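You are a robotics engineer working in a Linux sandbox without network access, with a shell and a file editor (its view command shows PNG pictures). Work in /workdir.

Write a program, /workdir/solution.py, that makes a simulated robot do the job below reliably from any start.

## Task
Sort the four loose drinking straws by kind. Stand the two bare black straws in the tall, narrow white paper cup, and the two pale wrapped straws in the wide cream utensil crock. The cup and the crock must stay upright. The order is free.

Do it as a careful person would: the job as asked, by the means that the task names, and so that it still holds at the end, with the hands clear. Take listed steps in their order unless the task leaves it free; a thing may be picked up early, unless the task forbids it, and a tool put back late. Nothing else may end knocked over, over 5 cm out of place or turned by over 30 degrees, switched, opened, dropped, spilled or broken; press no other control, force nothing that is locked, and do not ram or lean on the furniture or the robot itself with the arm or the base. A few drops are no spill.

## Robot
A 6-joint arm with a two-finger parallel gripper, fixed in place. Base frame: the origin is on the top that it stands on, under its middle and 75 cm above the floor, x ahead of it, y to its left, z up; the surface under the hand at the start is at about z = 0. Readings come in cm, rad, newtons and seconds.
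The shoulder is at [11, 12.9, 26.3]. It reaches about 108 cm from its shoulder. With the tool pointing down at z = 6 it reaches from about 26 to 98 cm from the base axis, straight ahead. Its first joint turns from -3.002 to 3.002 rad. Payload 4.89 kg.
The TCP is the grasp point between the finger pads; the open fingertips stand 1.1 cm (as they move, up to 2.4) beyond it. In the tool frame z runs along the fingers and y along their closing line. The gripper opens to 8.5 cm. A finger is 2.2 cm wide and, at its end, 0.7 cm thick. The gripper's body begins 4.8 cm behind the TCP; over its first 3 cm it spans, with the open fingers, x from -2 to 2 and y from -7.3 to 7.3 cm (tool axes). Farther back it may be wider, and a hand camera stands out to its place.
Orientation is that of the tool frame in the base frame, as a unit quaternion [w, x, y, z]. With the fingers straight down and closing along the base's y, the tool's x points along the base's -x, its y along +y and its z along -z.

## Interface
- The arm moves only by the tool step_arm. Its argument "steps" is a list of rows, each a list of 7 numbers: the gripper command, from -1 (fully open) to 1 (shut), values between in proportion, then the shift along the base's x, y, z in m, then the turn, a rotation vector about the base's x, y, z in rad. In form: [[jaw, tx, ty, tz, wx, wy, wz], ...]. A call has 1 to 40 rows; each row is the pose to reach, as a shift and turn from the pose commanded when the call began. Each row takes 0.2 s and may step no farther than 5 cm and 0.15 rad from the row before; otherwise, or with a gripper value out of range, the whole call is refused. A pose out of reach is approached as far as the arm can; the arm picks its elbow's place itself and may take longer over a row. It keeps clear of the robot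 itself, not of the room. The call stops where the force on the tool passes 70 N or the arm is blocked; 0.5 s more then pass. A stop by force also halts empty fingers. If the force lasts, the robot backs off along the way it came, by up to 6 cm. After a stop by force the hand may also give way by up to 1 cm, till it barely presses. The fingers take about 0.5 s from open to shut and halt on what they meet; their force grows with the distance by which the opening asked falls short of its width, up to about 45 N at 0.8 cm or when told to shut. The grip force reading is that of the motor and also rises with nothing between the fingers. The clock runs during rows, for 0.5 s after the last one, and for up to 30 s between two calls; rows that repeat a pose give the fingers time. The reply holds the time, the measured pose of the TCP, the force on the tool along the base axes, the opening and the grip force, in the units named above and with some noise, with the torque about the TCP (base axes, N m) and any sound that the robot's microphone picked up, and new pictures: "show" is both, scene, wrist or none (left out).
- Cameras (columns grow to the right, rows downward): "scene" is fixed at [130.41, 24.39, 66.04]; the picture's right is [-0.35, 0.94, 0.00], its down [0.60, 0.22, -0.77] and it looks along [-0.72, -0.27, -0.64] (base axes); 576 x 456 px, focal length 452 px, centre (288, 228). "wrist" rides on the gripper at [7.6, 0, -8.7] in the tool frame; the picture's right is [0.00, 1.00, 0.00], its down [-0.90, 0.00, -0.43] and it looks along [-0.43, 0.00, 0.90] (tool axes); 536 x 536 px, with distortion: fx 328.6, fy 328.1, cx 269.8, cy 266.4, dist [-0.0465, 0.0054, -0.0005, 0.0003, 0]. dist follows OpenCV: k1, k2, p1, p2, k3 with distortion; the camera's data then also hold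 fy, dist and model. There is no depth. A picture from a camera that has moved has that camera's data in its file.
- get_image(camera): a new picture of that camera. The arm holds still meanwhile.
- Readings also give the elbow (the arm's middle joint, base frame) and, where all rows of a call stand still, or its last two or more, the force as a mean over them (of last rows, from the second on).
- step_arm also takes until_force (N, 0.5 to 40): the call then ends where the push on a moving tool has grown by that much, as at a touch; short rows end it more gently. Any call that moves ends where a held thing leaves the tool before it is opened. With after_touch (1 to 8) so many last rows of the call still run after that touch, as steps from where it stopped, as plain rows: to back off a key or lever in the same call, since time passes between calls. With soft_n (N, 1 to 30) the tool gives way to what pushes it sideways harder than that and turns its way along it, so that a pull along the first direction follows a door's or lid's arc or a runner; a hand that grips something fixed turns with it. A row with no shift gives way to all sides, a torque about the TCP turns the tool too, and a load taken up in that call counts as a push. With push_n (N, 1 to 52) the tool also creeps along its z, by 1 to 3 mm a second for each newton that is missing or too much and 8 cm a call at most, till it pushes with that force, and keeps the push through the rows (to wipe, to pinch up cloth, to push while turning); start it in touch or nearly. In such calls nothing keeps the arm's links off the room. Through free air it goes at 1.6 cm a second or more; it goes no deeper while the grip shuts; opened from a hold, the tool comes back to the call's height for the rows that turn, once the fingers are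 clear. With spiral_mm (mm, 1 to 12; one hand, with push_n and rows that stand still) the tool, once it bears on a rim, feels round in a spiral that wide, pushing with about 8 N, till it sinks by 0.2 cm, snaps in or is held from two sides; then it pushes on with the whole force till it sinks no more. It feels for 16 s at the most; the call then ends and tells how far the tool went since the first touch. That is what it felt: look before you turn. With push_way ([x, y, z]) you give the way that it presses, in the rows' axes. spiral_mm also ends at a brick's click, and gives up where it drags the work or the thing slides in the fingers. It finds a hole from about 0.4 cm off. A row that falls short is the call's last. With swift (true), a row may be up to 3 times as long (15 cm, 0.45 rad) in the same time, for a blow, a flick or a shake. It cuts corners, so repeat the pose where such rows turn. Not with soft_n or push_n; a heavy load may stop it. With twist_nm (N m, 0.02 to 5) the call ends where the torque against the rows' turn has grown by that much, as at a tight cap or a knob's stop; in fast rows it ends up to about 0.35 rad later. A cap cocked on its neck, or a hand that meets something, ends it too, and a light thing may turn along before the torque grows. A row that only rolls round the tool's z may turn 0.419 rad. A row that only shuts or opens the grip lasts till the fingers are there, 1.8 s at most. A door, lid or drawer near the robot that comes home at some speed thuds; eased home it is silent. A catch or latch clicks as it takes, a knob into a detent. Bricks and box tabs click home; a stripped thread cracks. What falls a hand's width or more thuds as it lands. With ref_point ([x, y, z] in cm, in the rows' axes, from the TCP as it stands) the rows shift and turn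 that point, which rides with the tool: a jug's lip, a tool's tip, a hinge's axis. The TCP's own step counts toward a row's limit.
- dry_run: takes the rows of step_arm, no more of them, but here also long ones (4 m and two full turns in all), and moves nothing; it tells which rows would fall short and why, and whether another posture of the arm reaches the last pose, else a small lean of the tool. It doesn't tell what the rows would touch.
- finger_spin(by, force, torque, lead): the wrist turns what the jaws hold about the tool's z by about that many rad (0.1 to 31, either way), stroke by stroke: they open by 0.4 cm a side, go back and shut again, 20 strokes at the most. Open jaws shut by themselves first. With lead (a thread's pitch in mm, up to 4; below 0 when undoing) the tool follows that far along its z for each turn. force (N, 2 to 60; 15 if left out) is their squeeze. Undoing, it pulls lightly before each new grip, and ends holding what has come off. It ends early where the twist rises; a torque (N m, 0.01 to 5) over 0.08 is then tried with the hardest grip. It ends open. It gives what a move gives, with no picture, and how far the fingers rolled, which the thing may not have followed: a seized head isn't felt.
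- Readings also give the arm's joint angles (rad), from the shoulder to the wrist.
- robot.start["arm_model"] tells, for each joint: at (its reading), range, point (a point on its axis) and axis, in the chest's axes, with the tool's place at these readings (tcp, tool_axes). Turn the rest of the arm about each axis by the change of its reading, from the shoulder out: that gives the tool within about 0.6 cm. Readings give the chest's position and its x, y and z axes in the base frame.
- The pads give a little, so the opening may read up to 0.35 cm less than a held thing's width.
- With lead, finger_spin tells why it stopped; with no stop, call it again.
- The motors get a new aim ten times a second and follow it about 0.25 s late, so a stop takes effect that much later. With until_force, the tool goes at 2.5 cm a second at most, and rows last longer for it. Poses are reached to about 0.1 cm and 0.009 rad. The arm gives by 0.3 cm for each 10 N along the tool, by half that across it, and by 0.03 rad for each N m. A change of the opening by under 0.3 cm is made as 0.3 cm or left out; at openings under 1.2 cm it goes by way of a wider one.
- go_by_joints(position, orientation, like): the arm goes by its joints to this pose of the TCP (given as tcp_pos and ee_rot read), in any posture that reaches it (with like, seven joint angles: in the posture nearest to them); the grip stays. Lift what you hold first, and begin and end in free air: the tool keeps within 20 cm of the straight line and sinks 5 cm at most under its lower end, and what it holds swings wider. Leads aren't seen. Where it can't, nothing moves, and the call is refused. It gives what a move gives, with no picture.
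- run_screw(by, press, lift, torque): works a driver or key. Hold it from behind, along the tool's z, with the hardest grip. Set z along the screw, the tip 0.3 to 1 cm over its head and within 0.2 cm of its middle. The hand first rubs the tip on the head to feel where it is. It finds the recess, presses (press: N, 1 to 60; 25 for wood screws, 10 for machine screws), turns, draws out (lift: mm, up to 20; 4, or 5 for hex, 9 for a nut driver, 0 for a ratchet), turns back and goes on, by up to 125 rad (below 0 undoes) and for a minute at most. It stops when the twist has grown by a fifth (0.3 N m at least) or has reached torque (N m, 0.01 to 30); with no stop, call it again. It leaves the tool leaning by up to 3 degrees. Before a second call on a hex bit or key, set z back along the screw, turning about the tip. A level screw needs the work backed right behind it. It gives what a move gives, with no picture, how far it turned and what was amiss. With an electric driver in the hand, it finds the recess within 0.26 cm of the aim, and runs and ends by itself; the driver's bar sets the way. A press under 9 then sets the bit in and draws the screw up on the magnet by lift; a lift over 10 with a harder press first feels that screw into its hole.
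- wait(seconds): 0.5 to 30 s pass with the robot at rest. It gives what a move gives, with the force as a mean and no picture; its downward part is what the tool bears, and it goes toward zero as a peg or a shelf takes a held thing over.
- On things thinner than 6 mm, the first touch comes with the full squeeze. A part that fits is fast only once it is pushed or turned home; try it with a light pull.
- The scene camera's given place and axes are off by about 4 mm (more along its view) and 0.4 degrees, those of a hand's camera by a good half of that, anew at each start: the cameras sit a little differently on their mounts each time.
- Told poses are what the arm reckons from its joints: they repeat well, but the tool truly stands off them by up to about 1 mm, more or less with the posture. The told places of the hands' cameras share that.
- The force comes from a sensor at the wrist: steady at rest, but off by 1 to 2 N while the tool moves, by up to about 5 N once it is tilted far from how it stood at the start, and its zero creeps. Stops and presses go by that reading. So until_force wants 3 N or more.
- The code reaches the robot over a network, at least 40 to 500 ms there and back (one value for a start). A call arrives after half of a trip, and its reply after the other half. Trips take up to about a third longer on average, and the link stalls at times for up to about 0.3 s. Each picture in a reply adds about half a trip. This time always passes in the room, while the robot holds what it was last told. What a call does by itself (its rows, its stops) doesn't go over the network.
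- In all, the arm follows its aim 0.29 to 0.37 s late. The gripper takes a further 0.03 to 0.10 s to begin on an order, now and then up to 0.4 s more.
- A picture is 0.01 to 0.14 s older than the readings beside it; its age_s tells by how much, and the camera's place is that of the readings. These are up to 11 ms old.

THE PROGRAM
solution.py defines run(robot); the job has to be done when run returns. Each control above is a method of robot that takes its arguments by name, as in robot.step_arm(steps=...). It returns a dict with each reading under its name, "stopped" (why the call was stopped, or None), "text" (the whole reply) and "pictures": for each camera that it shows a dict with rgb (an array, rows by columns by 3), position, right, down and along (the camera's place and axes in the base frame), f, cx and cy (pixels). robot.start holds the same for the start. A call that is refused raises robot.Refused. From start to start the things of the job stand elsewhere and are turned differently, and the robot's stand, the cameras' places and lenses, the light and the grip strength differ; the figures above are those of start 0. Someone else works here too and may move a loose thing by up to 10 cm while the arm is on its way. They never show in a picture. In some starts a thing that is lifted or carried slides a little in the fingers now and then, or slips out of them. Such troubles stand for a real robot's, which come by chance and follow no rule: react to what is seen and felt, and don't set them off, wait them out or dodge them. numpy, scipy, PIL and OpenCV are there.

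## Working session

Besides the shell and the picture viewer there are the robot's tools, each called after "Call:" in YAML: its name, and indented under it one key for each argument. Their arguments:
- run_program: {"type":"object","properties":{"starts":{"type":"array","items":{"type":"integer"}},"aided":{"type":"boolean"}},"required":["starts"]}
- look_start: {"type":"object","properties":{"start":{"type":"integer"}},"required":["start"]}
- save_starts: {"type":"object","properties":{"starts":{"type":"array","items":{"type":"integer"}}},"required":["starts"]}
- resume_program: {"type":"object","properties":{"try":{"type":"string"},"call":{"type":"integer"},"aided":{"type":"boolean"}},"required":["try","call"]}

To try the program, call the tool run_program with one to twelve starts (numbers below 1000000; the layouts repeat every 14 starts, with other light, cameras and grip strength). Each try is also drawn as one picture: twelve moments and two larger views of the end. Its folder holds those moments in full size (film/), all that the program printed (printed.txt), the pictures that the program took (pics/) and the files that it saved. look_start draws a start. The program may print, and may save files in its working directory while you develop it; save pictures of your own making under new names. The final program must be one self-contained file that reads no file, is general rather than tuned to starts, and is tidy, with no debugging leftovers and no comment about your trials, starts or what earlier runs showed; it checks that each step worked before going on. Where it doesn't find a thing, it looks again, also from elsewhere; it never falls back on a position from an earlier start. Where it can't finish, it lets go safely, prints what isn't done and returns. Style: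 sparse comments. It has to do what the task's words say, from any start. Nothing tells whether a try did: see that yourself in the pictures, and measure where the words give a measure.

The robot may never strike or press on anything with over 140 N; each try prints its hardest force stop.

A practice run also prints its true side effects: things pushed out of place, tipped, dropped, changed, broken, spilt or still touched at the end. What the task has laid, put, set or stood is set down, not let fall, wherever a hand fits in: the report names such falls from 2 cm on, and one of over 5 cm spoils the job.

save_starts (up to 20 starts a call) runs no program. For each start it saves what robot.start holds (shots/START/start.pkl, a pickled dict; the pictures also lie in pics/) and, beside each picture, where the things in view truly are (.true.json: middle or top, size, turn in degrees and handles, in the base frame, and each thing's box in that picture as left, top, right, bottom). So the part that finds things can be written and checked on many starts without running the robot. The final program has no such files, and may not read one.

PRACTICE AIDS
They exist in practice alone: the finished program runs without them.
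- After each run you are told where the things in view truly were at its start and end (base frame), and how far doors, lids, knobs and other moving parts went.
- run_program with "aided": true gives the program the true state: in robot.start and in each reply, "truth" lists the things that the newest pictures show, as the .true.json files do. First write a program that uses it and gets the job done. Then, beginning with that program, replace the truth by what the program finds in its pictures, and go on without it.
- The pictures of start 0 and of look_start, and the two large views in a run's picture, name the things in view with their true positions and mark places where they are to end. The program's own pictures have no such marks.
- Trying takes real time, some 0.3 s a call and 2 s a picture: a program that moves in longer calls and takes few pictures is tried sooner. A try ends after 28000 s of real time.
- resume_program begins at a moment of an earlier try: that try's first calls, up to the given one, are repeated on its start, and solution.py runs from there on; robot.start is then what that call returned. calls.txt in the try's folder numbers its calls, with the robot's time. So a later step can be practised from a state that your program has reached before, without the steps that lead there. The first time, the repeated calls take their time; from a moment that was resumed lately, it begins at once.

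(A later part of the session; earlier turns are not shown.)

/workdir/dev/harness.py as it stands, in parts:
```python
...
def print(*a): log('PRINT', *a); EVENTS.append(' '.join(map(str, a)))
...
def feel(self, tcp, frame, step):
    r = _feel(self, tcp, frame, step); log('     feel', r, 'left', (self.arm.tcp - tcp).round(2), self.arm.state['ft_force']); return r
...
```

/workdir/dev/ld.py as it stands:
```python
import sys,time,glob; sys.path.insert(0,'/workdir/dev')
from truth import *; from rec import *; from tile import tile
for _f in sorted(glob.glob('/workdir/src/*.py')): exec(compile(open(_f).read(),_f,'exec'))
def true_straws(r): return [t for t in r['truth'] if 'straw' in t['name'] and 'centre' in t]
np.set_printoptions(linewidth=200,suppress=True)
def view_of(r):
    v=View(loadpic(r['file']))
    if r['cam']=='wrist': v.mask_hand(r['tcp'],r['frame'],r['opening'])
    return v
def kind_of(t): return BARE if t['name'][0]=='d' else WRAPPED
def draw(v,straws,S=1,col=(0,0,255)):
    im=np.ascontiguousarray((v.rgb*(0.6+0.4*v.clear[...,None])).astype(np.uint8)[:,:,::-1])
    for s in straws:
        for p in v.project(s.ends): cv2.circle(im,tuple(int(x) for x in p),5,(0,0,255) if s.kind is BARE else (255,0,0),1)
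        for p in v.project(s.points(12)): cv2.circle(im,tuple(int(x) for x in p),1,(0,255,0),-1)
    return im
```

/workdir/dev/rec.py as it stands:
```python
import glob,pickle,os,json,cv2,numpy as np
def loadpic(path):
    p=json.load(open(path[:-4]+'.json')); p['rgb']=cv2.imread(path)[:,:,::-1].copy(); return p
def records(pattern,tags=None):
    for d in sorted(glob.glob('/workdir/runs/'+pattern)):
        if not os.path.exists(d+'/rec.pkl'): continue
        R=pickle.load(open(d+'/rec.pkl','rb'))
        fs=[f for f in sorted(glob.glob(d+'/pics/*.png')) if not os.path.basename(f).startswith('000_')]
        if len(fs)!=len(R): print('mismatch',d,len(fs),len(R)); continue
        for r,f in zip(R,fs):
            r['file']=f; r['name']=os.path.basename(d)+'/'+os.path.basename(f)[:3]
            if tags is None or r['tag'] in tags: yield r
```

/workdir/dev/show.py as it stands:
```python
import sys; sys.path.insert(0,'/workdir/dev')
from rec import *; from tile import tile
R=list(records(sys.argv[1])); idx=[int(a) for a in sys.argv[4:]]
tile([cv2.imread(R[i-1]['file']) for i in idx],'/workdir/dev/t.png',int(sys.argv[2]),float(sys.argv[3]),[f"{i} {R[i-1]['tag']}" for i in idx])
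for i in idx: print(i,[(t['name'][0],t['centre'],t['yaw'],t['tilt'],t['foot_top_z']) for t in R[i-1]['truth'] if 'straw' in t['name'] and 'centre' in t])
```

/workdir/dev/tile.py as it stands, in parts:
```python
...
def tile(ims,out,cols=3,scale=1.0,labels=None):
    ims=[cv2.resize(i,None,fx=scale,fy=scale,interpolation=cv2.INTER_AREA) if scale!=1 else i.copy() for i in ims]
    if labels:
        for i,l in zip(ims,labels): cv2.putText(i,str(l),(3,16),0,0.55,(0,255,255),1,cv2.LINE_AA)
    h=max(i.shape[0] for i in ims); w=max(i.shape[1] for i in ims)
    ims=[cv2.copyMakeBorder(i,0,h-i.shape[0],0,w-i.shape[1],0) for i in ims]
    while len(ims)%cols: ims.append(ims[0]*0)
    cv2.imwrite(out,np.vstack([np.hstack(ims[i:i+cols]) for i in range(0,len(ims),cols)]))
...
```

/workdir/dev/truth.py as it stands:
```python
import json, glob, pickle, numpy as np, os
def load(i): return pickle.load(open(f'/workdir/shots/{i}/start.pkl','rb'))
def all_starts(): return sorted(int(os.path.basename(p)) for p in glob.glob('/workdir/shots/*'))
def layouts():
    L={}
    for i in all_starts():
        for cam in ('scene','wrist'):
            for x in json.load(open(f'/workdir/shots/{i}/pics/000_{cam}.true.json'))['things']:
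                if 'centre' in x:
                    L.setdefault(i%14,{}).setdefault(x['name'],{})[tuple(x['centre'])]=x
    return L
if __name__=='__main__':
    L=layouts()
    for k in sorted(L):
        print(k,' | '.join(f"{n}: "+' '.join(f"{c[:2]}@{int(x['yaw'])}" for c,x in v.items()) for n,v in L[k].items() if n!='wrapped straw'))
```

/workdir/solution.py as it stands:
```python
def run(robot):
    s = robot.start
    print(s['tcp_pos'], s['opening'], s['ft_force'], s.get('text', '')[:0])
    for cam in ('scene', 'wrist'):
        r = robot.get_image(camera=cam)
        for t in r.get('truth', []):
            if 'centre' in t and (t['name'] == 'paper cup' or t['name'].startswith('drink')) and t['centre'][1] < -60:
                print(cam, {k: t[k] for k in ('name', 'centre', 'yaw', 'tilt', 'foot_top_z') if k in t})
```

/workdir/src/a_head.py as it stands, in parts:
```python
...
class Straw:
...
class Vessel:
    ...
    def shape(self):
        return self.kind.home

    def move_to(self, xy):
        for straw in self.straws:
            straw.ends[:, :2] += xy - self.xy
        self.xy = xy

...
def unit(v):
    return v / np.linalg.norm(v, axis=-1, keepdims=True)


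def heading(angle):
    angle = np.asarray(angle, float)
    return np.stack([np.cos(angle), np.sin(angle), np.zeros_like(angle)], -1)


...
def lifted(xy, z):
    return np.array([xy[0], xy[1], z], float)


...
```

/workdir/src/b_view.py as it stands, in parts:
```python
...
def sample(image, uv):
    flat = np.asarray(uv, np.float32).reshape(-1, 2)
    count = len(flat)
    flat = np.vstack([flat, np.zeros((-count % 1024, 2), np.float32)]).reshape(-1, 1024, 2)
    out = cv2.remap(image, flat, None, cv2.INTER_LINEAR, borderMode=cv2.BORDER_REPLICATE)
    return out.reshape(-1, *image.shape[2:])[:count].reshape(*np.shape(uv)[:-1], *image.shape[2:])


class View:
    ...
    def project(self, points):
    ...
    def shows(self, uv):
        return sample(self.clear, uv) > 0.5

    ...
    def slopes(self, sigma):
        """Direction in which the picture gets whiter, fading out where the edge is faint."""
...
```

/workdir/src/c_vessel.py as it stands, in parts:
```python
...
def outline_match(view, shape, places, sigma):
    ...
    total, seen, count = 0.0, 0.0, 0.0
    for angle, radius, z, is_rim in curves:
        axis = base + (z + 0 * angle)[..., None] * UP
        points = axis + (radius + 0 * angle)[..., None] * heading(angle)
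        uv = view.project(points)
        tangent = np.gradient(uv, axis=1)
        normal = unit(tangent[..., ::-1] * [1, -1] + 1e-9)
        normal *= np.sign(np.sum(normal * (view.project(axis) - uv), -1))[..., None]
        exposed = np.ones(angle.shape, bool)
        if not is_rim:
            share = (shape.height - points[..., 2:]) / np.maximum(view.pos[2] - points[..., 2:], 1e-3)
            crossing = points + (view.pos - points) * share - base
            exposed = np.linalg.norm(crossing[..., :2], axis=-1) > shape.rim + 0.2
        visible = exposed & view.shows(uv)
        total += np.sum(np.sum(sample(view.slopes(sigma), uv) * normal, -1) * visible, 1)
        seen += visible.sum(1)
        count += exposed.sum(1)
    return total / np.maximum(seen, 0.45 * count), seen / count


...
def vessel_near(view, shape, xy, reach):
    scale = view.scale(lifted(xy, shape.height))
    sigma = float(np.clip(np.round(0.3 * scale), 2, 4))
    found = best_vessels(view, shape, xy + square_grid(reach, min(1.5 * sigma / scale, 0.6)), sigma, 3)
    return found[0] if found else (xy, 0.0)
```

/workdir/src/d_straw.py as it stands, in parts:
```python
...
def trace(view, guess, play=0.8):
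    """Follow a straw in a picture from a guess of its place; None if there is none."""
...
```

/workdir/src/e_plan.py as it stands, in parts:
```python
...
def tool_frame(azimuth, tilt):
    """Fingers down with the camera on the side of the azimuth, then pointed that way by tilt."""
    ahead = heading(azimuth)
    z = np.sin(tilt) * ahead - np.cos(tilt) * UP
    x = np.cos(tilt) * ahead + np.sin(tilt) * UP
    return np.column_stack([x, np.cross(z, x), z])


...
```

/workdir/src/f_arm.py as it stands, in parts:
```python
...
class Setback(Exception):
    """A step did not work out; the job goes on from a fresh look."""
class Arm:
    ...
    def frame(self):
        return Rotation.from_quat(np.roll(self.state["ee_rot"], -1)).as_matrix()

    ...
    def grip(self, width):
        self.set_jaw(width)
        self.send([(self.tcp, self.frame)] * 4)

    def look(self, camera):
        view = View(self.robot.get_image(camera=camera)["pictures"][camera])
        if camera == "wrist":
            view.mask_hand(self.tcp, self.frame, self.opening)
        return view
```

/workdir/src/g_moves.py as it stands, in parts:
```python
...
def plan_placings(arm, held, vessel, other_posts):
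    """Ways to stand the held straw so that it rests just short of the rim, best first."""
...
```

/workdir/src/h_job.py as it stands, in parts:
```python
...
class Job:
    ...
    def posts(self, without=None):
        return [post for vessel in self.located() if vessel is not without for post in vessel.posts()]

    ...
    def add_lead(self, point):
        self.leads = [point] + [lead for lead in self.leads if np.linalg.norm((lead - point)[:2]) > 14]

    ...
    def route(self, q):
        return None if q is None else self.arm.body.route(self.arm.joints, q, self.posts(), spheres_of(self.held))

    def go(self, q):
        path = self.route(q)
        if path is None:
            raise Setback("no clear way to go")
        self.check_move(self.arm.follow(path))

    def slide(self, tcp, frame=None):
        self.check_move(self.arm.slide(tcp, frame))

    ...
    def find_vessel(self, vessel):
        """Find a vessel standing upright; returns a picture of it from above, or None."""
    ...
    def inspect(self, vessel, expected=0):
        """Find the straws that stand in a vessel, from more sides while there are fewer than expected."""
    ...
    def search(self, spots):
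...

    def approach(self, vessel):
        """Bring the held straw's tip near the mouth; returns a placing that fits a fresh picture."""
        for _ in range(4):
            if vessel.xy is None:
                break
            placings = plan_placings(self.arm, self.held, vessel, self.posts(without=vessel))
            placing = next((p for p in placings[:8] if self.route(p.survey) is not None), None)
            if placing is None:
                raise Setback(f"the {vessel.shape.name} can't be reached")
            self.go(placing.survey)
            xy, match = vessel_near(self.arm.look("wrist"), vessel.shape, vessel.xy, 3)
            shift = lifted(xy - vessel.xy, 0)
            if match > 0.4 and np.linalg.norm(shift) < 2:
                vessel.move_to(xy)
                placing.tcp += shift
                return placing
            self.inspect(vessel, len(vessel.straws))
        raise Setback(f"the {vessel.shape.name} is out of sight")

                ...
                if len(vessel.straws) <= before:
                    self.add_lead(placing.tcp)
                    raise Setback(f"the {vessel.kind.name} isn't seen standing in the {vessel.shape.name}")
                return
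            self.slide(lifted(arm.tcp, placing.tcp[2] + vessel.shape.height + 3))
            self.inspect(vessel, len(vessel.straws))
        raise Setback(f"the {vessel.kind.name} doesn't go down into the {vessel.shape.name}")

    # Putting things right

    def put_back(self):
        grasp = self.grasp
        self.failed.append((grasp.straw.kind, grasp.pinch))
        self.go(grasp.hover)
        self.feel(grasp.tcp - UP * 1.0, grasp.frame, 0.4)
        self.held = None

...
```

Call:
resume_program:
  try: "014_start108"
  call: 53
  aided: true

```text
start 108: the program ran to its end; ended at 116 s after 2 calls; force stops 0; side effects: straw is still touched; picture: runs/015_start108/film.png
truly, at the start (base frame, cm): drinking straw middle [50.0, -47.5, 0.9], turned 180.0 degrees; drinking straw middle [50.0, -33.5, 0.9], turned 180.0 degrees; wrapped straw middle [50.0, -40.5, 0.9], turned 180.0 degrees; wrapped straw middle [50.0, -26.5, 0.9], turned 180.0 degrees; bamboo tray middle [49.0, -37.0, 0.8], turned 90.0 degrees
truly, at the end (base frame, cm): drinking straw middle [29.9, -85.3, 11.1], turned 67.0 degrees; drinking straw middle [50.0, -33.5, 0.9], turned 180.0 degrees; wrapped straw middle [48.9, -8.6, 12.4], turned 130.0 degrees; wrapped straw middle [50.0, -26.5, 0.9], turned -180.0 degrees; paper cup middle [31.1, -82.8, 7.3], turned -53.0 degrees
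[30.25, -84.49, 19.67] 0.59 [-3.0, 1.7, 0.5] 
scene {'name': 'drinking straw', 'centre': [29.9, -85.3, 11.1], 'yaw': 67.0, 'tilt': 82, 'foot_top_z': [0.6, 21.5]}
scene {'name': 'paper cup', 'centre': [31.1, -82.8, 7.3], 'yaw': -53.0, 'tilt': 0, 'foot_top_z': [0.0, 14.6]}
wrist {'name': 'drinking straw', 'centre': [29.9, -85.3, 11.1], 'yaw': 67.0, 'tilt': 82, 'foot_top_z': [0.6, 21.5]}
wrist {'name': 'paper cup', 'centre': [31.1, -82.8, 7.3], 'yaw': -53.0, 'tilt': 0, 'foot_top_z': [0.0, 14.6]}
```

Call:
resume_program:
  try: "014_start108"
  call: 55
  aided: true

```text
start 108: the program ran to its end; ended at 119 s after 2 calls; force stops 0; side effects: straw is still touched; picture: runs/016_start108/film.png
truly, at the start (base frame, cm): drinking straw middle [50.0, -47.5, 0.9], turned 180.0 degrees; drinking straw middle [50.0, -33.5, 0.9], turned 180.0 degrees; wrapped straw middle [50.0, -40.5, 0.9], turned 180.0 degrees; wrapped straw middle [50.0, -26.5, 0.9], turned 180.0 degrees; bamboo tray middle [49.0, -37.0, 0.8], turned 90.0 degrees
truly, at the end (base frame, cm): drinking straw middle [29.8, -85.3, 11.1], turned 71.0 degrees; paper cup top [30.9, -82.8, 0.7], turned -54.0 degrees; drinking straw middle [50.0, -33.5, 0.9], turned 180.0 degrees; wrapped straw middle [48.9, -8.6, 12.4], turned 130.0 degrees; wrapped straw middle [50.0, -26.5, 0.9], turned -180.0 degrees; paper cup middle [29.2, -82.9, 7.2], turned -54.0 degrees
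[30.23, -84.51, 19.7] 0.59 [-2.6, 1.9, 0.1] 
scene {'name': 'drinking straw', 'centre': [29.8, -85.3, 11.1], 'yaw': 71.0, 'tilt': 82, 'foot_top_z': [0.6, 21.6]}
scene {'name': 'paper cup', 'centre': [29.2, -82.9, 7.2], 'yaw': -54.0, 'tilt': 15, 'foot_top_z': [-1.4, 15.9]}
wrist {'name': 'drinking straw', 'centre': [29.8, -85.3, 11.1], 'yaw': 71.0, 'tilt': 82, 'foot_top_z': [0.6, 21.6]}
wrist {'name': 'paper cup', 'centre': [29.2, -82.9, 7.2], 'yaw': -54.0, 'tilt': 15, 'foot_top_z': [-1.4, 15.9]}
```

Call:
resume_program:
  try: "014_start108"
  call: 56
  aided: true

```text
start 108: the program ran to its end; ended at 121 s after 2 calls; force stops 0; side effects: paper cup tipped; paper cup was pushed out of place; picture: runs/017_start108/film.png
truly, at the start (base frame, cm): drinking straw middle [50.0, -47.5, 0.9], turned 180.0 degrees; drinking straw middle [50.0, -33.5, 0.9], turned 180.0 degrees; wrapped straw middle [50.0, -40.5, 0.9], turned 180.0 degrees; wrapped straw middle [50.0, -26.5, 0.9], turned 180.0 degrees; bamboo tray middle [49.0, -37.0, 0.8], turned 90.0 degrees
truly, at the end (base frame, cm): drinking straw middle [15.9, -85.2, 0.6], turned 6.0 degrees; paper cup top [29.6, -84.5, 3.0], turned -85.0 degrees; drinking straw middle [50.0, -33.5, 0.9], turned 180.0 degrees; wrapped straw middle [48.9, -8.6, 12.4], turned 130.0 degrees; wrapped straw middle [50.0, -26.5, 0.9], turned -180.0 degrees; paper cup middle [22.9, -85.0, 3.6], turned -85.0 degrees
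[30.24, -84.51, 19.73] 3.21 [-2.5, 2.2, 0.1] 
scene {'name': 'drinking straw', 'centre': [15.9, -85.1, 0.6], 'yaw': 6.0, 'tilt': 131, 'foot_top_z': [0.2, 1.1]}
scene {'name': 'paper cup', 'centre': [22.9, -84.8, 3.6], 'yaw': -85.0, 'tilt': 84, 'foot_top_z': [-1.5, 8.8]}
wrist {'name': 'drinking straw', 'centre': [15.9, -85.2, 0.6], 'yaw': 6.0, 'tilt': 113, 'foot_top_z': [0.2, 1.0]}
wrist {'name': 'paper cup', 'centre': [22.9, -85.0, 3.6], 'yaw': -85.0, 'tilt': 84, 'foot_top_z': [-1.5, 8.7]}
```

```bash
cd /workdir; python - <<'E'
exec(open('/workdir/dev/ld.py').read())
R=list(records('014_start108'))
ims=[]
for i in (3,18,20):
    r=R[i]; v=view_of(r)
    t=np.arange(-12,12,0.05)
    g=np.dstack([*np.meshgrid(31.1+t,-82.8+t),np.zeros((len(t),len(t)))])
    im=np.ascontiguousarray(sample(v.rgb,v.project(g)).astype(np.uint8)[:,:,::-1])
    cv2.circle(im,(240,240),60,(0,0,255),1); cv2.circle(im,(240,240),2,(0,0,255),-1)
    ims.append(im)
cv2.imwrite('dev/t.png',np.hstack(ims))
E
grep -E "approach|lower|feel|PRINT|placings|vessel_near paper" runs/014_start110/log.txt | sed -n 20,60p | cut -c1-200
```

```text
     feel False left [-0.02 -0.01  0.02] [0.5, -2.0, -1.0]
t101 look#21 wrist lower tcp [ 42.3 -78.4  29.4] open 0.59
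     vessel_near paper cup [ 39.4 -78.9] -> [ 42.6 -82.2] 0.21
     vessel_near paper cup [ 39.4 -78.9] -> [ 39.4 -78.9] 0.65
     plan_placings n 42 cost 0.8 z [ 0.13 -0.58 -0.8 ]
t110 look#23 wrist approach tcp [ 38.4 -69.2  37.4] open 0.59
     vessel_near paper cup [ 39.4 -78.9] -> [ 39.4 -78.9] 0.43
     feel False left [ 0.02 -0.02  0.06] [0.7, -1.5, -0.7]
t116 look#24 wrist lower tcp [ 42.4 -78.4  29.4] open 0.59
     vessel_near paper cup [ 39.4 -78.9] -> [ 42.6 -82.2] 0.20
     vessel_near paper cup [ 39.4 -78.9] -> [ 39.3 -78.9] 0.65
     plan_placings n 41 cost 0.8 z [ 0.13 -0.58 -0.8 ]
t124 look#26 wrist approach tcp [ 38.3 -69.2  37.4] open 0.59
     vessel_near paper cup [ 39.3 -78.9] -> [ 39.4 -78.9] 0.43
     feel False left [-0.03 -0.02 -0.01] [0.8, -1.9, -0.7]
t130 look#27 wrist lower tcp [ 42.4 -78.4  29.4] open 0.59
     vessel_near paper cup [ 39.4 -78.9] -> [ 42.6 -82.3] 0.19
     vessel_near paper cup [ 39.4 -78.9] -> [ 39.3 -78.9] 0.66
     vessel_near paper cup [ 39.3 -78.9] -> [ 39.7 -79. ] 0.63
PRINT the black straw doesn't go down into the paper cup
     feel True left [ 0.06 -0.05  1.06] [0.2, 1.3, 1.2]
     vessel_near paper cup [ 39.3 -78.9] -> [ 42.2 -83.8] 0.28
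     vessel_near paper cup [ 39.3 -78.9] -> [ 30.8 -89.2] 0.27
     feel True left [-0.02 -0.05  1.4 ] [1.0, 1.6, 0.8]
     plan_placings n 80 cost 0.2 z [ 0.44 -0.29 -0.85]
t180 look#35 wrist approach tcp [48.5 10.1 39.9] open 0.64
     feel False left [ 0.01  0.02 -0.05] [0.7, -1.1, -0.4]
t186 look#36 wrist lower tcp [57.8  3.8 31.9] open 0.64
     feel True left [ 0.   -0.    1.79] [0.9, -1.0, 0.4]
     vessel_near paper cup [ 39.3 -78.9] -> [ 42.2 -83.8] 0.29
     vessel_near paper cup [ 39.3 -78.9] -> [ 39.5 -69.6] 0.27
     feel True left [ 0.01 -0.01  1.37] [0.7, 1.7, 0.5]
     plan_placings n 56 cost 0.8 z [ 0.59 -0.04 -0.81]
t230 look#43 wrist approach tcp [44.9  7.8 40. ] open 0.64
     feel False left [-0.02 -0.06  0.02] [0.5, 0.2, -0.4]
t237 look#44 wrist lower tcp [56.7  9.4 31.9] open 0.64
     feel True left [ 0.01 -0.    1.88] [1.1, 0.0, 0.9]
     vessel_near paper cup [ 39.3 -78.9] -> [ 42.2 -83.8] 0.29
     vessel_near paper cup [ 39.3 -78.9] -> [ 42.2 -83.8] 0.28
     feel True left [-0.    0.04  1.34] [0.9, 0.8, 0.7]
     plan_placings n 43 cost 0.8 z [ 0.13 -0.58 -0.8 ]
```

View /workdir/dev/t.png

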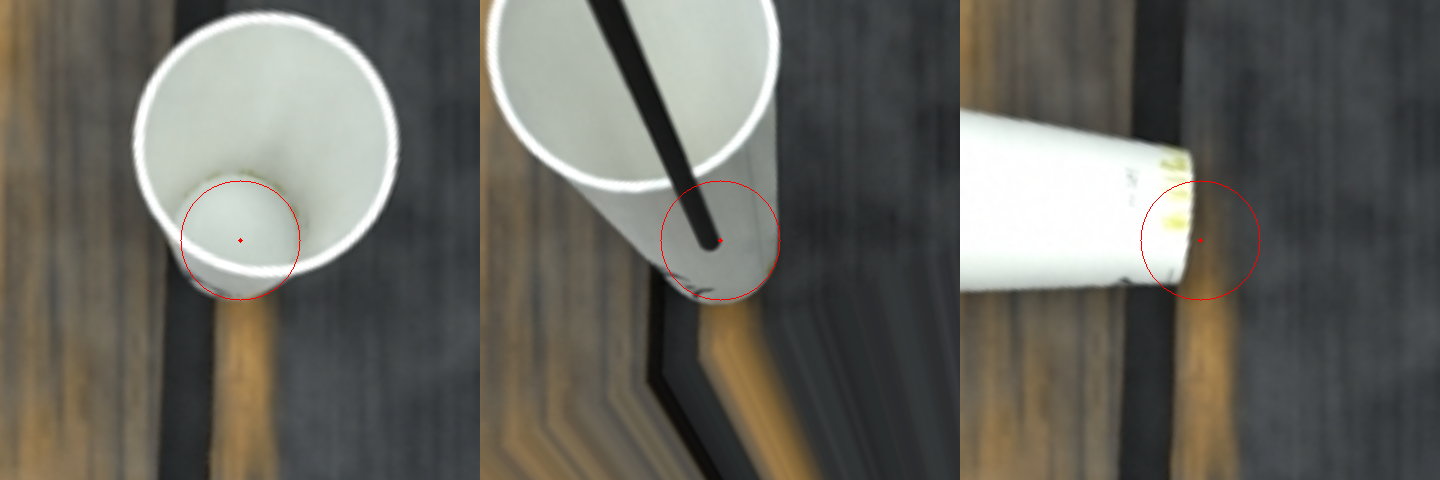

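```bash
cd /workdir; python dev/show.py 014_start110 3 1 22 23 24; grep -B12 -A22 PRINT runs/014_start106/log.txt | head -50 | cut -c1-200; python - <<'E'
import json,glob
f=sorted(glob.glob('/workdir/shots/0/pics/*.true.json'))[0]
print(json.load(open(f)) if 0 else open(f).read()[:900])
E
```

```text
22 []
23 []
24 []
     vessel_near paper cup [61.8 -9.3] -> [61.9 -9.3] 0.60
     standing_straws [([[63.9, -10.9, 0.6], [64.3, -13.2, 21.5]], 1.03), ([[61.5, -9.1, 0.6], [56.5, -8.5, 21.0]], 0.81)]
     plan_placings n 32 cost 1.1 z [ 0.46 -0.38 -0.8 ]
t129 look#23 wrist approach tcp [55.  -2.2 37.4] open 0.61
     vessel_near paper cup [61.9 -9.3] -> [61.9 -9.4] 0.41
     feel False left [ 0.01  0.04 -0.01] [0.7, 1.4, -0.1]
t135 look#24 wrist lower tcp [63.9 -7.2 29.3] open 0.61
     vessel_near paper cup [61.9 -9.4] -> [62.1 -9.3] 0.33
     feel True left [0.05 0.06 2.05] [1.8, 2.1, 1.0]
t152 look#25 wrist look_down:find_vessel tcp [ 67.8 -10.4  40.2] open 8.51
     vessel_near paper cup [61.9 -9.4] -> [61.9 -9.3] 0.59
     standing_straws [([[63.3, -10.3, 0.6], [64.5, -13.5, 21.3]], 1.03), ([[64.5, -9.1, 0.6], [66.2, -8.2, 21.5]], 1.03)]
PRINT the black straw isn't seen standing in the paper cup
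t159 look#26 wrist look_down:search tcp [69.8 -8.  40.2] open 8.51
     lying_straws [('w', [69.7, 22.8], 1.0, 2)]
t159 look#27 scene watch_vessels tcp [69.8 -8.  40.2] open 8.51
     vessel_near utensil crock [59.7 63.1] -> [59.9 63.8] 0.76
     vessel_near paper cup [61.9 -9.3] -> [61.8 -9.1] 0.53
     plan_grasp pinch [62.24 22.69  1.02] cost 1.1 q [ 0.23  0.7   2.25  3.76  1.74 -2.99]
t170 look#28 scene watch_vessels tcp [61.4 22.7 11.1] open 2.64
     vessel_near utensil crock [59.7 63.1] -> [59.9 63.8] 0.76
     vessel_near paper cup [61.9 -9.3] -> [61.9 -9.1] 0.55
t170 look#29 wrist line_up tcp [61.4 22.7 11.1] open 2.64
     lying_straws [('w', [68.6, 22.6], 1.0, 1), ('w', [71.5, 36.8], 1.0, 1)]
     plan_grasp pinch [61.63 22.56  1.25] cost 0.0 q [ 0.23  0.69  2.27  3.76  1.74 -2.98]
     feel True left [-0.01  0.03  1.23] [2.3, 1.9, 1.2]
t181 look#30 wrist pick tcp [60.7 22.6  3.1] open 0.64
     plan_placings n 57 cost 0.2 z [ 0.52  0.09 -0.85]
t194 look#31 wrist approach tcp [51.6 61.7 40. ] open 0.64
     vessel_near utensil crock [59.7 63.1] -> [59.8 62.8] 0.74
     feel False left [-0.02 -0.02  0.01] [0.5, 1.1, -0.6]
t200 look#32 wrist lower tcp [62.7 63.3 32. ] open 0.64
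     vessel_near utensil crock [59.8 62.8] -> [59.7 62.9] 0.80
     feel True left [ 0.12 -0.02  2.07] [1.4, 1.9, 0.9]
t217 look#33 wrist look_down:find_vessel tcp [57.8 60.5 42.2] open 8.51
--
     vessel_near utensil crock [59.8 63.1] -> [59.6 63.1] 0.77
     standing_straws [([[61.0, 67.5, 1.0], [59.2, 68.0, 24.4]], 1.04), ([[62.8, 63.9, 1.0], [65.2, 63.0, 24.4]], 1.01)]
t312 look#49 wrist look_down:search tcp [71.2 36.8 41. ] open 8.51
     lying_straws []
t317 look#50 wrist look_down:search tcp [69.8 -8.  40.2] open 8.51
     lying_straws []
t324 look#51 wrist look_down:find_vessel tcp [57.6 60.7 42.2] open 8.51
     vessel_near utensil crock [59.6 63.1] -> [59.6 63.1] 0.76
     standing_straws [([[61.0, 67.5, 1.0], [59.2, 68.1, 24.4]], 1.04), ([[63.4, 63.9, 1.0], [64.9, 63.1, 24.4]], 1.02)]
t330 look#52 wrist look_down:find_vessel tcp [ 67.8 -10.4  40.2] open 8.51
     vessel_near paper cup [61.9 -9.3] -> [61.8 -9.3] 0.60
     standing_straws [([[63.2, -10.3, 0.6], [64.5, -13.5, 21.3]], 1.03), ([[64.4, -9.1, 0.6], [66.2, -8.2, 21.5]], 1.03)]
PRINT Done: two black straws stand in the cup and two wrapped straws in the crock.
{"time_s": 0.0, "things": [{"name": "drinking straw", "centre": [56.3, -5.0, 0.9], "size": [21.0, 0.6, 0.6], "yaw": 90.0, "tilt": 0, "foot_top_z": [0.6, 1.2], "box": [236, 211, 324, 233]}, {"name": "paper cup", "top": [39.2, 6.3, 0.6], "size": [4.2, 4.2], "yaw": 135.0}, {"name": "drinking straw", "centre": [70.3, -5.0, 0.9], "size": [21.0, 0.6, 0.6], "yaw": 90.0, "tilt": 0, "foot_top_z": [0.6, 1.2], "box": [208, 249, 304, 276]}, {"name": "wrapped straw", "centre": [63.3, -5.0, 0.9], "size": [23.5, 0.7, 0.7], "yaw": 90.0, "tilt": 0, "foot_top_z": [0.6, 1.3], "box": [218, 228, 320, 255]}, {"name": "wrapped straw", "centre": [77.3, -5.0, 0.9], "size":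 [23.5, 0.7, 0.7], "yaw": 90.0, "tilt": 0, "foot_top_z": [0.6, 1.3], "box": [186, 269, 298, 303]}, {"name": "paper cup", "centre": [39.2, 6.3, 7.3], "size": [8.9, 8.7, 14.6], "yaw": 135.0, "tilt": 0, "foot_top_z": [0.0, 14.6], "box": [330, 130,
```

View /workdir/dev/t.png

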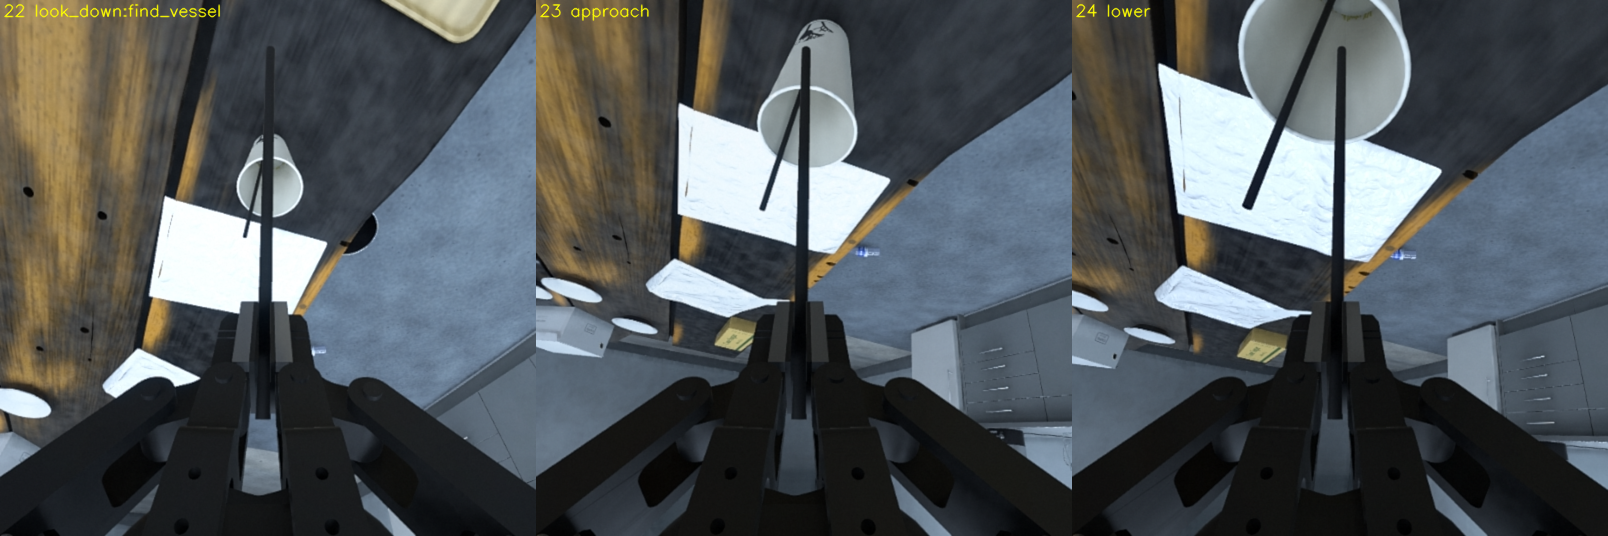

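```bash
cd /workdir; cp src/c_vessel.py dev/c_old.py; python - <<'E'
p='src/c_vessel.py'; s=open(p).read()
s=s.replace('''        exposed = np.ones(angle.shape, bool)
        if not is_rim:
''','''        edge = np.sum(sample(view.slopes(sigma), uv) * normal, -1)
        if is_rim:
            # Against a white ground only the rim's inner edge shows.
            inner = view.project(axis + shape.mouth * heading(angle))
            edge = np.maximum(edge, -np.sum(sample(view.slopes(sigma), inner) * normal, -1) - 0.1)
            exposed = np.ones(angle.shape, bool)
        else:
''')
s=s.replace("total += np.sum(np.sum(sample(view.slopes(sigma), uv) * normal, -1) * visible, 1)","total += np.sum(edge * visible, 1)")
open(p,'w').write(s)
E
cat > dev/t19.py <<'E'
exec(open('/workdir/dev/ld.py').read())
import re,collections
NEW=dict(globals()); OLD=dict(globals()); exec(open('/workdir/dev/c_old.py').read(),OLD)
def cases(pat):
    for d in sorted(glob.glob('/workdir/runs/'+pat)):
        R=list(records(os.path.basename(d)))
        if not R: continue
        n=None; last={}
        for l in open(d+'/log.txt'):
            m=re.search(r'look#(\d+)',l)
            if m: n=int(m[1])-1
            m=re.search(r'vessel_near (.*?) \[(.*?)\] -> \[(.*?)\] (\S+)',l)
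            if m:
                sh=CUP if m[1]==CUP.name else CROCK; ex=np.array(m[2].split(),float); got=np.array(m[3].split(),float)
                if R[n]['tag'].startswith('look_down') and float(m[4])>0.5: last[sh]=got
                yield R[n],sh,ex,last.get(sh)
if __name__=='__main__':
    out=collections.defaultdict(list); rng=np.random.default_rng(0)
    for pat in sys.argv[1:]:
      for r,sh,ex,true in cases(pat):
        if true is None or r['name'].startswith('014_start108') and int(r['name'][-3:])>20 and sh is CUP: continue
        if np.linalg.norm(ex-true)>3: continue
        if r['cam']=='scene' and rng.random()>0.25: continue
        v=view_of(r); reach=12 if r['cam']=='scene' else 3
        row=[]
        for G in (OLD,globals()):
            xy,m=G['vessel_near'](v,sh,ex,reach); row+=[m,np.linalg.norm(xy-true)]
            off=true+8*heading(len(out)+ex[0])[:2]
            row.append(G['vessel_near'](v,sh,off,3)[1])
        out[r['tag'],sh.name].append(row+[r['name']])
    for k,rows in sorted(out.items()):
        A=np.array([r[:6] for r in rows]); print(k,len(rows))
        for o,nm in ((0,'old'),(3,'new')):
            print('  ',nm,'match',np.percentile(A[:,o],[0,5,50,100]).round(2),'err',np.percentile(A[:,o+1],[50,90,100]).round(2),'false',np.percentile(A[:,o+2],[50,95,100]).round(2))
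        print('   worst',[(r[6],round(r[3],2)) for r in sorted(rows,key=lambda r:r[3])[:3]])
E
time python dev/t19.py '014_*' '010_*'
```

```text
('approach', 'paper cup') 59
   old match [0.34 0.42 0.65 0.78] err [0.19 0.32 0.38] false [0.11 0.25 0.27]
   new match [0.48 0.5  0.65 0.78] err [0.17 0.32 0.38] false [0.14 0.28 0.28]
   worst [('014_start106/031', 0.48), ('014_start106/076', 0.49), ('014_start106/066', 0.5)]
('approach', 'utensil crock') 48
   old match [0.69 0.72 0.75 0.79] err [0.2  0.36 0.55] false [0.13 0.17 0.17]
   new match [0.7  0.72 0.75 0.8 ] err [0.2  0.36 0.57] false [0.18 0.22 0.23]
   worst [('010_start26/127', 0.7), ('010_start49/123', 0.71), ('014_start109/091', 0.72)]
('look_down:find_vessel', 'paper cup') 107
   old match [0.56 0.6  0.78 0.86] err [0.04 0.07 0.11] false [0.05 0.33 0.34]
   new match [0.57 0.59 0.78 0.86] err [0.04 0.08 0.13] false [0.1  0.33 0.34]
   worst [('014_start106/177', 0.57), ('014_start100/074', 0.58), ('014_start106/089', 0.58)]
('look_down:find_vessel', 'utensil crock') 97
   old match [0.7  0.73 0.81 0.88] err [0.05 0.09 0.12] false [0.08 0.14 0.16]
   new match [0.7  0.73 0.81 0.88] err [0.05 0.09 0.12] false [0.14 0.25 0.26]
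   worst [('014_start102/157', 0.7), ('014_start109/132', 0.72), ('014_start102/150', 0.72)]
('look_down:inspect', 'paper cup') 11
   old match [0.61 0.61 0.63 0.74] err [0.05 0.06 0.08] false [0.05 0.14 0.17]
   new match [0.62 0.63 0.65 0.75] err [0.06 0.12 0.12] false [0.1  0.16 0.18]
   worst [('014_start110/184', 0.62), ('014_start110/237', 0.63), ('014_start110/094', 0.64)]
('look_down:inspect', 'utensil crock') 4
   old match [0.75 0.76 0.77 0.79] err [0.05 0.05 0.05] false [0.1 0.1 0.1]
   new match [0.75 0.76 0.78 0.8 ] err [0.07 0.08 0.08] false [0.13 0.17 0.18]
   worst [('014_start102/116', 0.75), ('014_start102/113', 0.77), ('014_start106/133', 0.78)]
('lower', 'paper cup') 57
   old match [0.19 0.19 0.56 0.83] err [0.26 4.45 4.75] false [0.09 0.2  0.22]
   new match [0.31 0.34 0.57 0.83] err [0.26 0.34 0.42] false [0.12 0.22 0.23]
   worst [('014_start110/302', 0.31), ('014_start110/088', 0.32), ('014_start110/283', 0.34)]
('lower', 'utensil crock') 48
   old match [0.57 0.62 0.77 0.84] err [0.2  0.38 0.44] false [0.09 0.17 0.21]
   new match [0.59 0.63 0.77 0.84] err [0.19 0.38 0.44] false [0.15 0.25 0.29]
   worst [('014_start109/124', 0.59), ('014_start102/142', 0.6), ('014_start109/094', 0.62)]
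('watch_vessels', 'paper cup') 49
   old match [0.23 0.29 0.66 0.79] err [ 0.85  2.45 13.81] false [0.15 0.43 0.67]
   new match [0.36 0.48 0.71 0.8 ] err [ 0.94  1.58 13.81] false [0.19 0.47 0.48]
   worst [('010_start26/086', 0.36), ('014_start110/051', 0.37), ('010_start26/055', 0.47)]
('watch_vessels', 'utensil crock') 42
   old match [0.36 0.62 0.8  0.83] err [0.71 1.41 2.54] false [0.04 0.22 0.35]
   new match [0.44 0.63 0.8  0.83] err [0.71 1.41 2.54] false [0.14 0.29 0.36]
   worst [('010_start51/045', 0.44), ('010_start51/106', 0.58), ('014_start105/116', 0.63)]
real	1m18.234s
user	1m16.964s
sys	0m0.842s
```

```bash
cd /workdir; python - <<'E'
p='src/h_job.py'; s=open(p).read()
old=s[s.index("    def approach(self, vessel):"):s.index("    # Putting things right")]
new='''    def approach(self, vessel, tried):
        """Bring the held straw's tip near the mouth, in a way not yet tried; returns a placing that fits a fresh picture."""
        for _ in range(4):
            if vessel.xy is None:
                break
            placings = plan_placings(self.arm, self.held, vessel, self.posts(without=vessel))
            placings.sort(key=lambda p: sum(p.frame[:, 2] @ other.frame[:, 2] > 0.97 for other in tried))
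            placing = next((p for p in placings[:12] if self.route(p.survey) is not None), None)
            if placing is None:
                raise Setback(f"the {vessel.shape.name} can't be reached")
            self.go(placing.survey)
            xy, match = vessel_near(self.arm.look("wrist"), vessel.shape, vessel.xy, 3)
            shift = lifted(xy - vessel.xy, 0)
            if match > 0.35 and np.linalg.norm(shift) < 2:
                vessel.move_to(xy)
                placing.tcp += shift
                return placing
            before = vessel.xy
            self.find_vessel(vessel)
            if vessel.xy is not None and np.linalg.norm(vessel.xy - before) < 1:
                tried.append(placing)
        raise Setback(f"the {vessel.shape.name} is out of sight")

    def lower(self, vessel, placing):
        """Lower the straw through the mouth; tells whether its tip is down at the floor."""
        depth = vessel.shape.height - vessel.shape.floor
        self.slide(placing.tcp + UP * (depth + 2), placing.frame)
        if self.feel(placing.tcp + UP * (depth - 4), placing.frame, 0.5):
            return False
        xy, match = vessel_near(self.arm.look("wrist"), vessel.shape, vessel.xy, 3)
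        if match < 0.2 or np.linalg.norm(xy - vessel.xy) > 1.2:
            return False
        # A light cup that overhangs a crack tips if its floor is pressed, so stop just short of it.
        if self.feel(placing.tcp + UP * 0.4, placing.frame, 0.5):
            self.slide(self.arm.tcp + UP * 0.2)
        return (self.arm.tcp - placing.tcp)[2] < 3.0

    def place(self):
        arm, vessel, tried = self.arm, self.vessels[self.held.kind], []
        for _ in range(3):
            placing = self.approach(vessel, tried)
            if self.lower(vessel, placing):
                self.held = None
                arm.grip(3.2)
                self.slide(arm.tcp - 10 * placing.frame[:, 2])
                before = len(vessel.straws)
                self.inspect(vessel, min(before + 1, 2))
                if len(vessel.straws) <= before:
                    self.add_lead(placing.tcp)
                    raise Setback(f"the {vessel.kind.name} isn't seen standing in the {vessel.shape.name}")
                return
            tried.append(placing)
            self.slide(lifted(arm.tcp, placing.tcp[2] + vessel.shape.height + 3))
            self.find_vessel(vessel)
        raise Setback(f"the {vessel.kind.name} doesn't go down into the {vessel.shape.name}")

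'''
s=s.replace(old,new); open(p,'w').write(s)
E
cat > dev/sab2.py <<'E'
def SABOTAGE(job):
    f = plan_placings
    def g(arm, held, vessel, posts):
        r = f(arm, held, vessel, posts)
        if vessel.shape is CUP:
            want = heading(np.pi + (0.3 if vessel.straws else -0.3))
            for p in r: p.cost += 8 * (1 + unit(lifted(p.frame @ held.axis, 0)) @ want)
            r.sort(key=lambda p: p.cost)
            EVENTS.append('lean ' + str((-unit(lifted(r[0].frame @ held.axis, 0))).round(2)))
        return r
    globals()['plan_placings'] = g
E
cat src/*.py dev/harness.py dev/sab2.py > solution.py
```

```text
(no output)
```

Call:
run_program:
  starts: [108,110]
  aided: true

```text
start 108: the program ran to its end; ended at 247 s after 112 calls; force stops 0; side effects: none; picture: runs/018_start108/film.png
truly, at the start (base frame, cm): drinking straw middle [50.0, -47.5, 0.9], turned 180.0 degrees; drinking straw middle [50.0, -33.5, 0.9], turned 180.0 degrees; wrapped straw middle [50.0, -40.5, 0.9], turned 180.0 degrees; wrapped straw middle [50.0, -26.5, 0.9], turned 180.0 degrees; bamboo tray middle [49.0, -37.0, 0.8], turned 90.0 degrees
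truly, at the end (base frame, cm): drinking straw middle [28.3, -81.9, 10.9], turned -22.0 degrees; paper cup top [31.1, -82.8, 0.6], turned -53.0 degrees; drinking straw middle [28.9, -85.0, 10.9], turned 46.0 degrees; wrapped straw middle [50.4, -4.6, 12.4], turned -164.0 degrees; wrapped straw middle [48.9, -8.6, 12.4], turned 131.0 degrees; paper cup middle [31.1, -82.8, 7.3], turned -53.0 degrees
lean [-0.95  0.31 -0.  ] | lean [-0.69 -0.73 -0.  ] | DONE

start 110: the program ran to its end; ended at 227 s after 115 calls; force stops 0; side effects: none; picture: runs/018_start110/film.png
truly, at the start (base frame, cm): drinking straw middle [45.0, -45.6, 0.9], turned -180.0 degrees; paper cup top [39.5, -78.6, 0.6], turned -47.0 degrees; drinking straw middle [45.0, -31.6, 0.9], turned -180.0 degrees; wrapped straw middle [45.0, -38.6, 0.9], turned -180.0 degrees; crock top [55.1, 5.9, 1.0], turned -46.0 degrees; wrapped straw middle [45.0, -24.6, 0.9], turned -180.0 degrees; utensil crock middle [55.1, 5.9, 8.0], turned -46.0 degrees
truly, at the end (base frame, cm): drinking straw middle [36.5, -78.1, 10.9], turned -14.0 degrees; paper cup top [39.5, -78.6, 0.6], turned -47.0 degrees; drinking straw middle [37.5, -80.9, 10.9], turned 48.0 degrees; wrapped straw middle [58.6, 3.2, 12.5], turned 147.0 degrees; wrapped straw middle [58.1, 9.0, 12.4], turned -129.0 degrees; paper cup middle [39.5, -78.6, 7.3], turned -47.0 degrees
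lean [-0.98  0.21 -0.  ] | lean [-0.6 -0.8 -0. ] | DONE
```

```bash
cd /workdir; cat > dev/t20.py <<'E'
import re,glob,sys,numpy as np
for pat in sys.argv[1:]:
  for d in sorted(glob.glob('/workdir/runs/'+pat)):
    try: L=open(d+'/log.txt').read().split('\n')
    except: continue
    known=[]; ves={}; msg=[]; tag=''
    for l in L:
        if 'look#' in l: tag=l
        if 'lying_straws' in l and 'look_down' in tag:
            S=eval(l.split('lying_straws')[1])
            S=[s for s in S if s[3]==2]
            first=not known
            for k,xy,q,e in S:
                if not any(kk==k and np.hypot(*(np.array(xy)-p))<1.5 for kk,p in known):
                    known.append((k,np.array(xy)))
                    if len(known)>4: msg.append(f"{k}{xy}@{tag.split()[1]}")
        m=re.search(r'vessel_near (.*?) \[(.*?)\] -> \[(.*?)\] (\S+)',l)
        if m and 'find_vessel' in tag and float(m[4])>0.5:
            xy=np.array(m[3].split(),float); o=ves.setdefault(m[1],xy)
            if np.linalg.norm(o-xy)>1: msg.append(f"{m[1]} {o}->{xy}@{tag.split()[1]}"); ves[m[1]]=xy
    res=[float(l.split()[1]) for l in L if 'residual' in l]
    if msg or (res and max(res)>0.6): print(d[14:],msg,max(res,default=0))
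E
python dev/t20.py '009_*' '010_*' '014_*' '018_*'; cat runs/014_*/log.txt | grep residual | awk '{print $2}' | sort -n | uniq -c | tail -5; cat runs/014_*/log.txt | grep stopped | head
```

```text
014_start108 [] 0.72
      1 0.72
```

```bash
cd /workdir; cat > dev/t21.py <<'E'
exec(open('/workdir/dev/ld.py').read())
import re
for d in sorted(glob.glob('runs/009_*')+glob.glob('runs/010_*')+glob.glob('runs/018_*')):
    R=list(records(os.path.basename(d))); out=[]; ref=None
    for r in R:
        if r['cam']!='wrist' or r['opening']>1: continue
        S=[t for t in true_straws(r)]
        if not S: continue
        P=[(np.array(t['centre'])-r['tcp'])@r['frame'] for t in S]
        i=int(np.argmin([np.linalg.norm(p-[4,0,7.5]) for p in P])); p=P[i]
        if r['tag']=='pick': ref=p
        elif r['tag']=='approach' and ref is not None: out.append(f"{S[i]['name'][0]}{(p-ref).round(1)}")
    print(d[5:],' '.join(out))
E
python dev/t21.py
```

```text
009_start39 d[-0.1 -0.   0. ] d[ 0. -0. -0.] w[ 0.  -0.1 -0. ] w[ 0.1 -0.1 -0. ]
009_start40 d[-0.  0. -0.] d[-0.  0.  0.] w[ 0.  -0.1 -0. ] w[-0.  -0.1 -0. ]
009_start45 d[0.1 0.1 0. ] d[0.  0.1 0. ] w[-0.  -0.   0.2] w[ 0.1 -0.1  0.1]
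010_start26 d[-0.  0. -0.] d[-0. -0.  0.] w[-0.1 -0.1 -0. ] w[ 0. -0. -0.]
010_start42 d[-0.  -0.   0.1] d[-0.1  0.1 -0.1] w[-0.1  0.2 -0. ] w[-0.1 -0.  -0.1]
010_start43 d[-0.  0.  0.] w[-0.  -0.2 -0. ] d[-0.  -0.2 -0.1] w[-0.  -0.2  0. ]
010_start44 d[ 0.  0. -0.] w[-0.  -0.1  0. ] d[ 0. -0.  0.] w[-0.  -0.1  0.1]
010_start46 d[-0.1 -0.   0. ] w[ 0.  0. -0.] w[-0.   0.1 -0.1] d[-0.  0.  0.]
010_start47 d[-0.1 -0.1  0. ] d[-0.1 -0.  -0. ] w[-0.   0.  -0.1] w[-0.   0.  -0.1]
010_start48 d[0.1 0.  0. ] d[-0.  -0.1 -0. ] w[0.1 0.  0. ] w[ 0.1  0.  -0. ]
010_start49 d[ 0.1 -0.1  0.1] d[0.1 0.  0. ] w[0.1 0.  0.1] w[ 0.   0.1 -0. ]
010_start50 d[ 0.1  0.  -0. ] d[ 0.  0. -0.] w[0.1 0.  0. ] w[-0.1 -0.1  0. ]
010_start51 d[-0.   0.1  0. ] d[-0.1 -0.   0. ] w[0.  0.  0.1] w[-0.1  0.   0. ]
010_start52 w[ 0.   0.1 -0.1] d[-0.1  0.1  0.1] d[ 0.1  0.  -0. ] w[0.  0.1 0. ]
010_start55 d[-0.1 -0.   0. ] d[-0.  -0.1  0. ] w[-0.1  0.1 -0. ] w[-0.1 -0.1 -0.1]
018_start108 d[ 0.  0. -0.] d[-0.2 -0.1  0.1] w[0.1 0.1 0. ] w[-0.1 -0.1  0. ]
018_start110 d[ 0. -0.  0.] d[ 0.  -0.1 -0. ] w[-0.2 -0.2 -0. ] w[ 0.   0.1 -0.1]
```

```bash
cd /workdir; cat > dev/t22.py <<'E'
exec(open('/workdir/dev/ld.py').read())
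def held_cases(pats,tags=('approach',)):
  for pat in pats:
    for r in records(pat):
        if r['tag'] not in tags: continue
        kind=BARE if r['opening']<0.62 else WRAPPED
        if r['truth']:
            S=true_straws(r); P=[(np.array(t['centre'])-r['tcp'])@r['frame'] for t in S]
            if S: kind=kind_of(S[int(np.argmin([np.linalg.norm(p-[4,0,7.5]) for p in P]))])
        fr=tool_frame(0,np.radians(47)); pinch=FINGERTIP+np.array([0,0,.3])@fr; d=heading(0)@fr
        tip=pinch+d*(kind.home.height+3.4)
        yield r,Straw(kind,np.array([tip-d*kind.length,tip])),pinch
if __name__=='__main__':
  out={BARE:[],WRAPPED:[]}; ims=[]
  for r,held,pinch in held_cases(['010_*','014_*','009_*']):
    v=view_of(r); W=lambda p:r['tcp']+p@r['frame'].T
    seen=trace(v,Straw(held.kind,W(np.array([pinch+3*held.axis,held.ends[1]]))),1.5)
    e=None if seen is None else (round(float((seen.straw.ends[1]-W(held.ends[1]))@(r['frame']@held.axis)),1),seen.true_ends[1])
    out[held.kind].append(e)
    if len(ims)<24 and (e is None or abs(e[0])>1.5): ims.append(cv2.imread(r['file'])[:320,190:350])
  for k in out: print(k.name,' '.join('N' if e is None else f"{e[0]}{'' if e[1] else '?'}" for e in out[k]))
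  if ims: tile(ims,'dev/t.png',12,1.0,['']*len(ims))
E
python dev/t22.py
```

```text
black straw 0.3 1.6 N N 0.2 0.5 N N N N 0.1 0.3 N N N N -0.4 N 0.2 0.3 0.4 3.4 0.8 0.3 0.3 0.2 -0.1 -0.1 -0.6 -0.6 0.1 -0.0 N N -0.2 -0.2 -0.0 N N -0.2 -0.0 -0.1 -0.1 -0.2 N -0.6 -0.0 -0.0 1.4 1.9 -0.2 -0.7 -1.6 -1.9 -2.0 1.9 1.7 -0.1 -0.4 -0.9 0.1 N -0.2 -0.2 0.4 0.6
wrapped straw -9.5 N N N 0.2 -11.3 N N 0.3 -11.1 -0.2 N N -9.5 -0.1 -11.2 N N -11.3 -11.5 0.8 1.0 -3.5 -4.0 -11.5 N -4.3 -4.2 -4.8 -11.3 -4.4 -0.4 N -11.3 -4.2 -11.3 -0.5 -11.5 -11.4 -11.3 0.2 0.2 -12.9 N -4.6 -0.4 -11.4 -4.8 -4.2 N -4.2 -0.6 -11.4 -11.4
```

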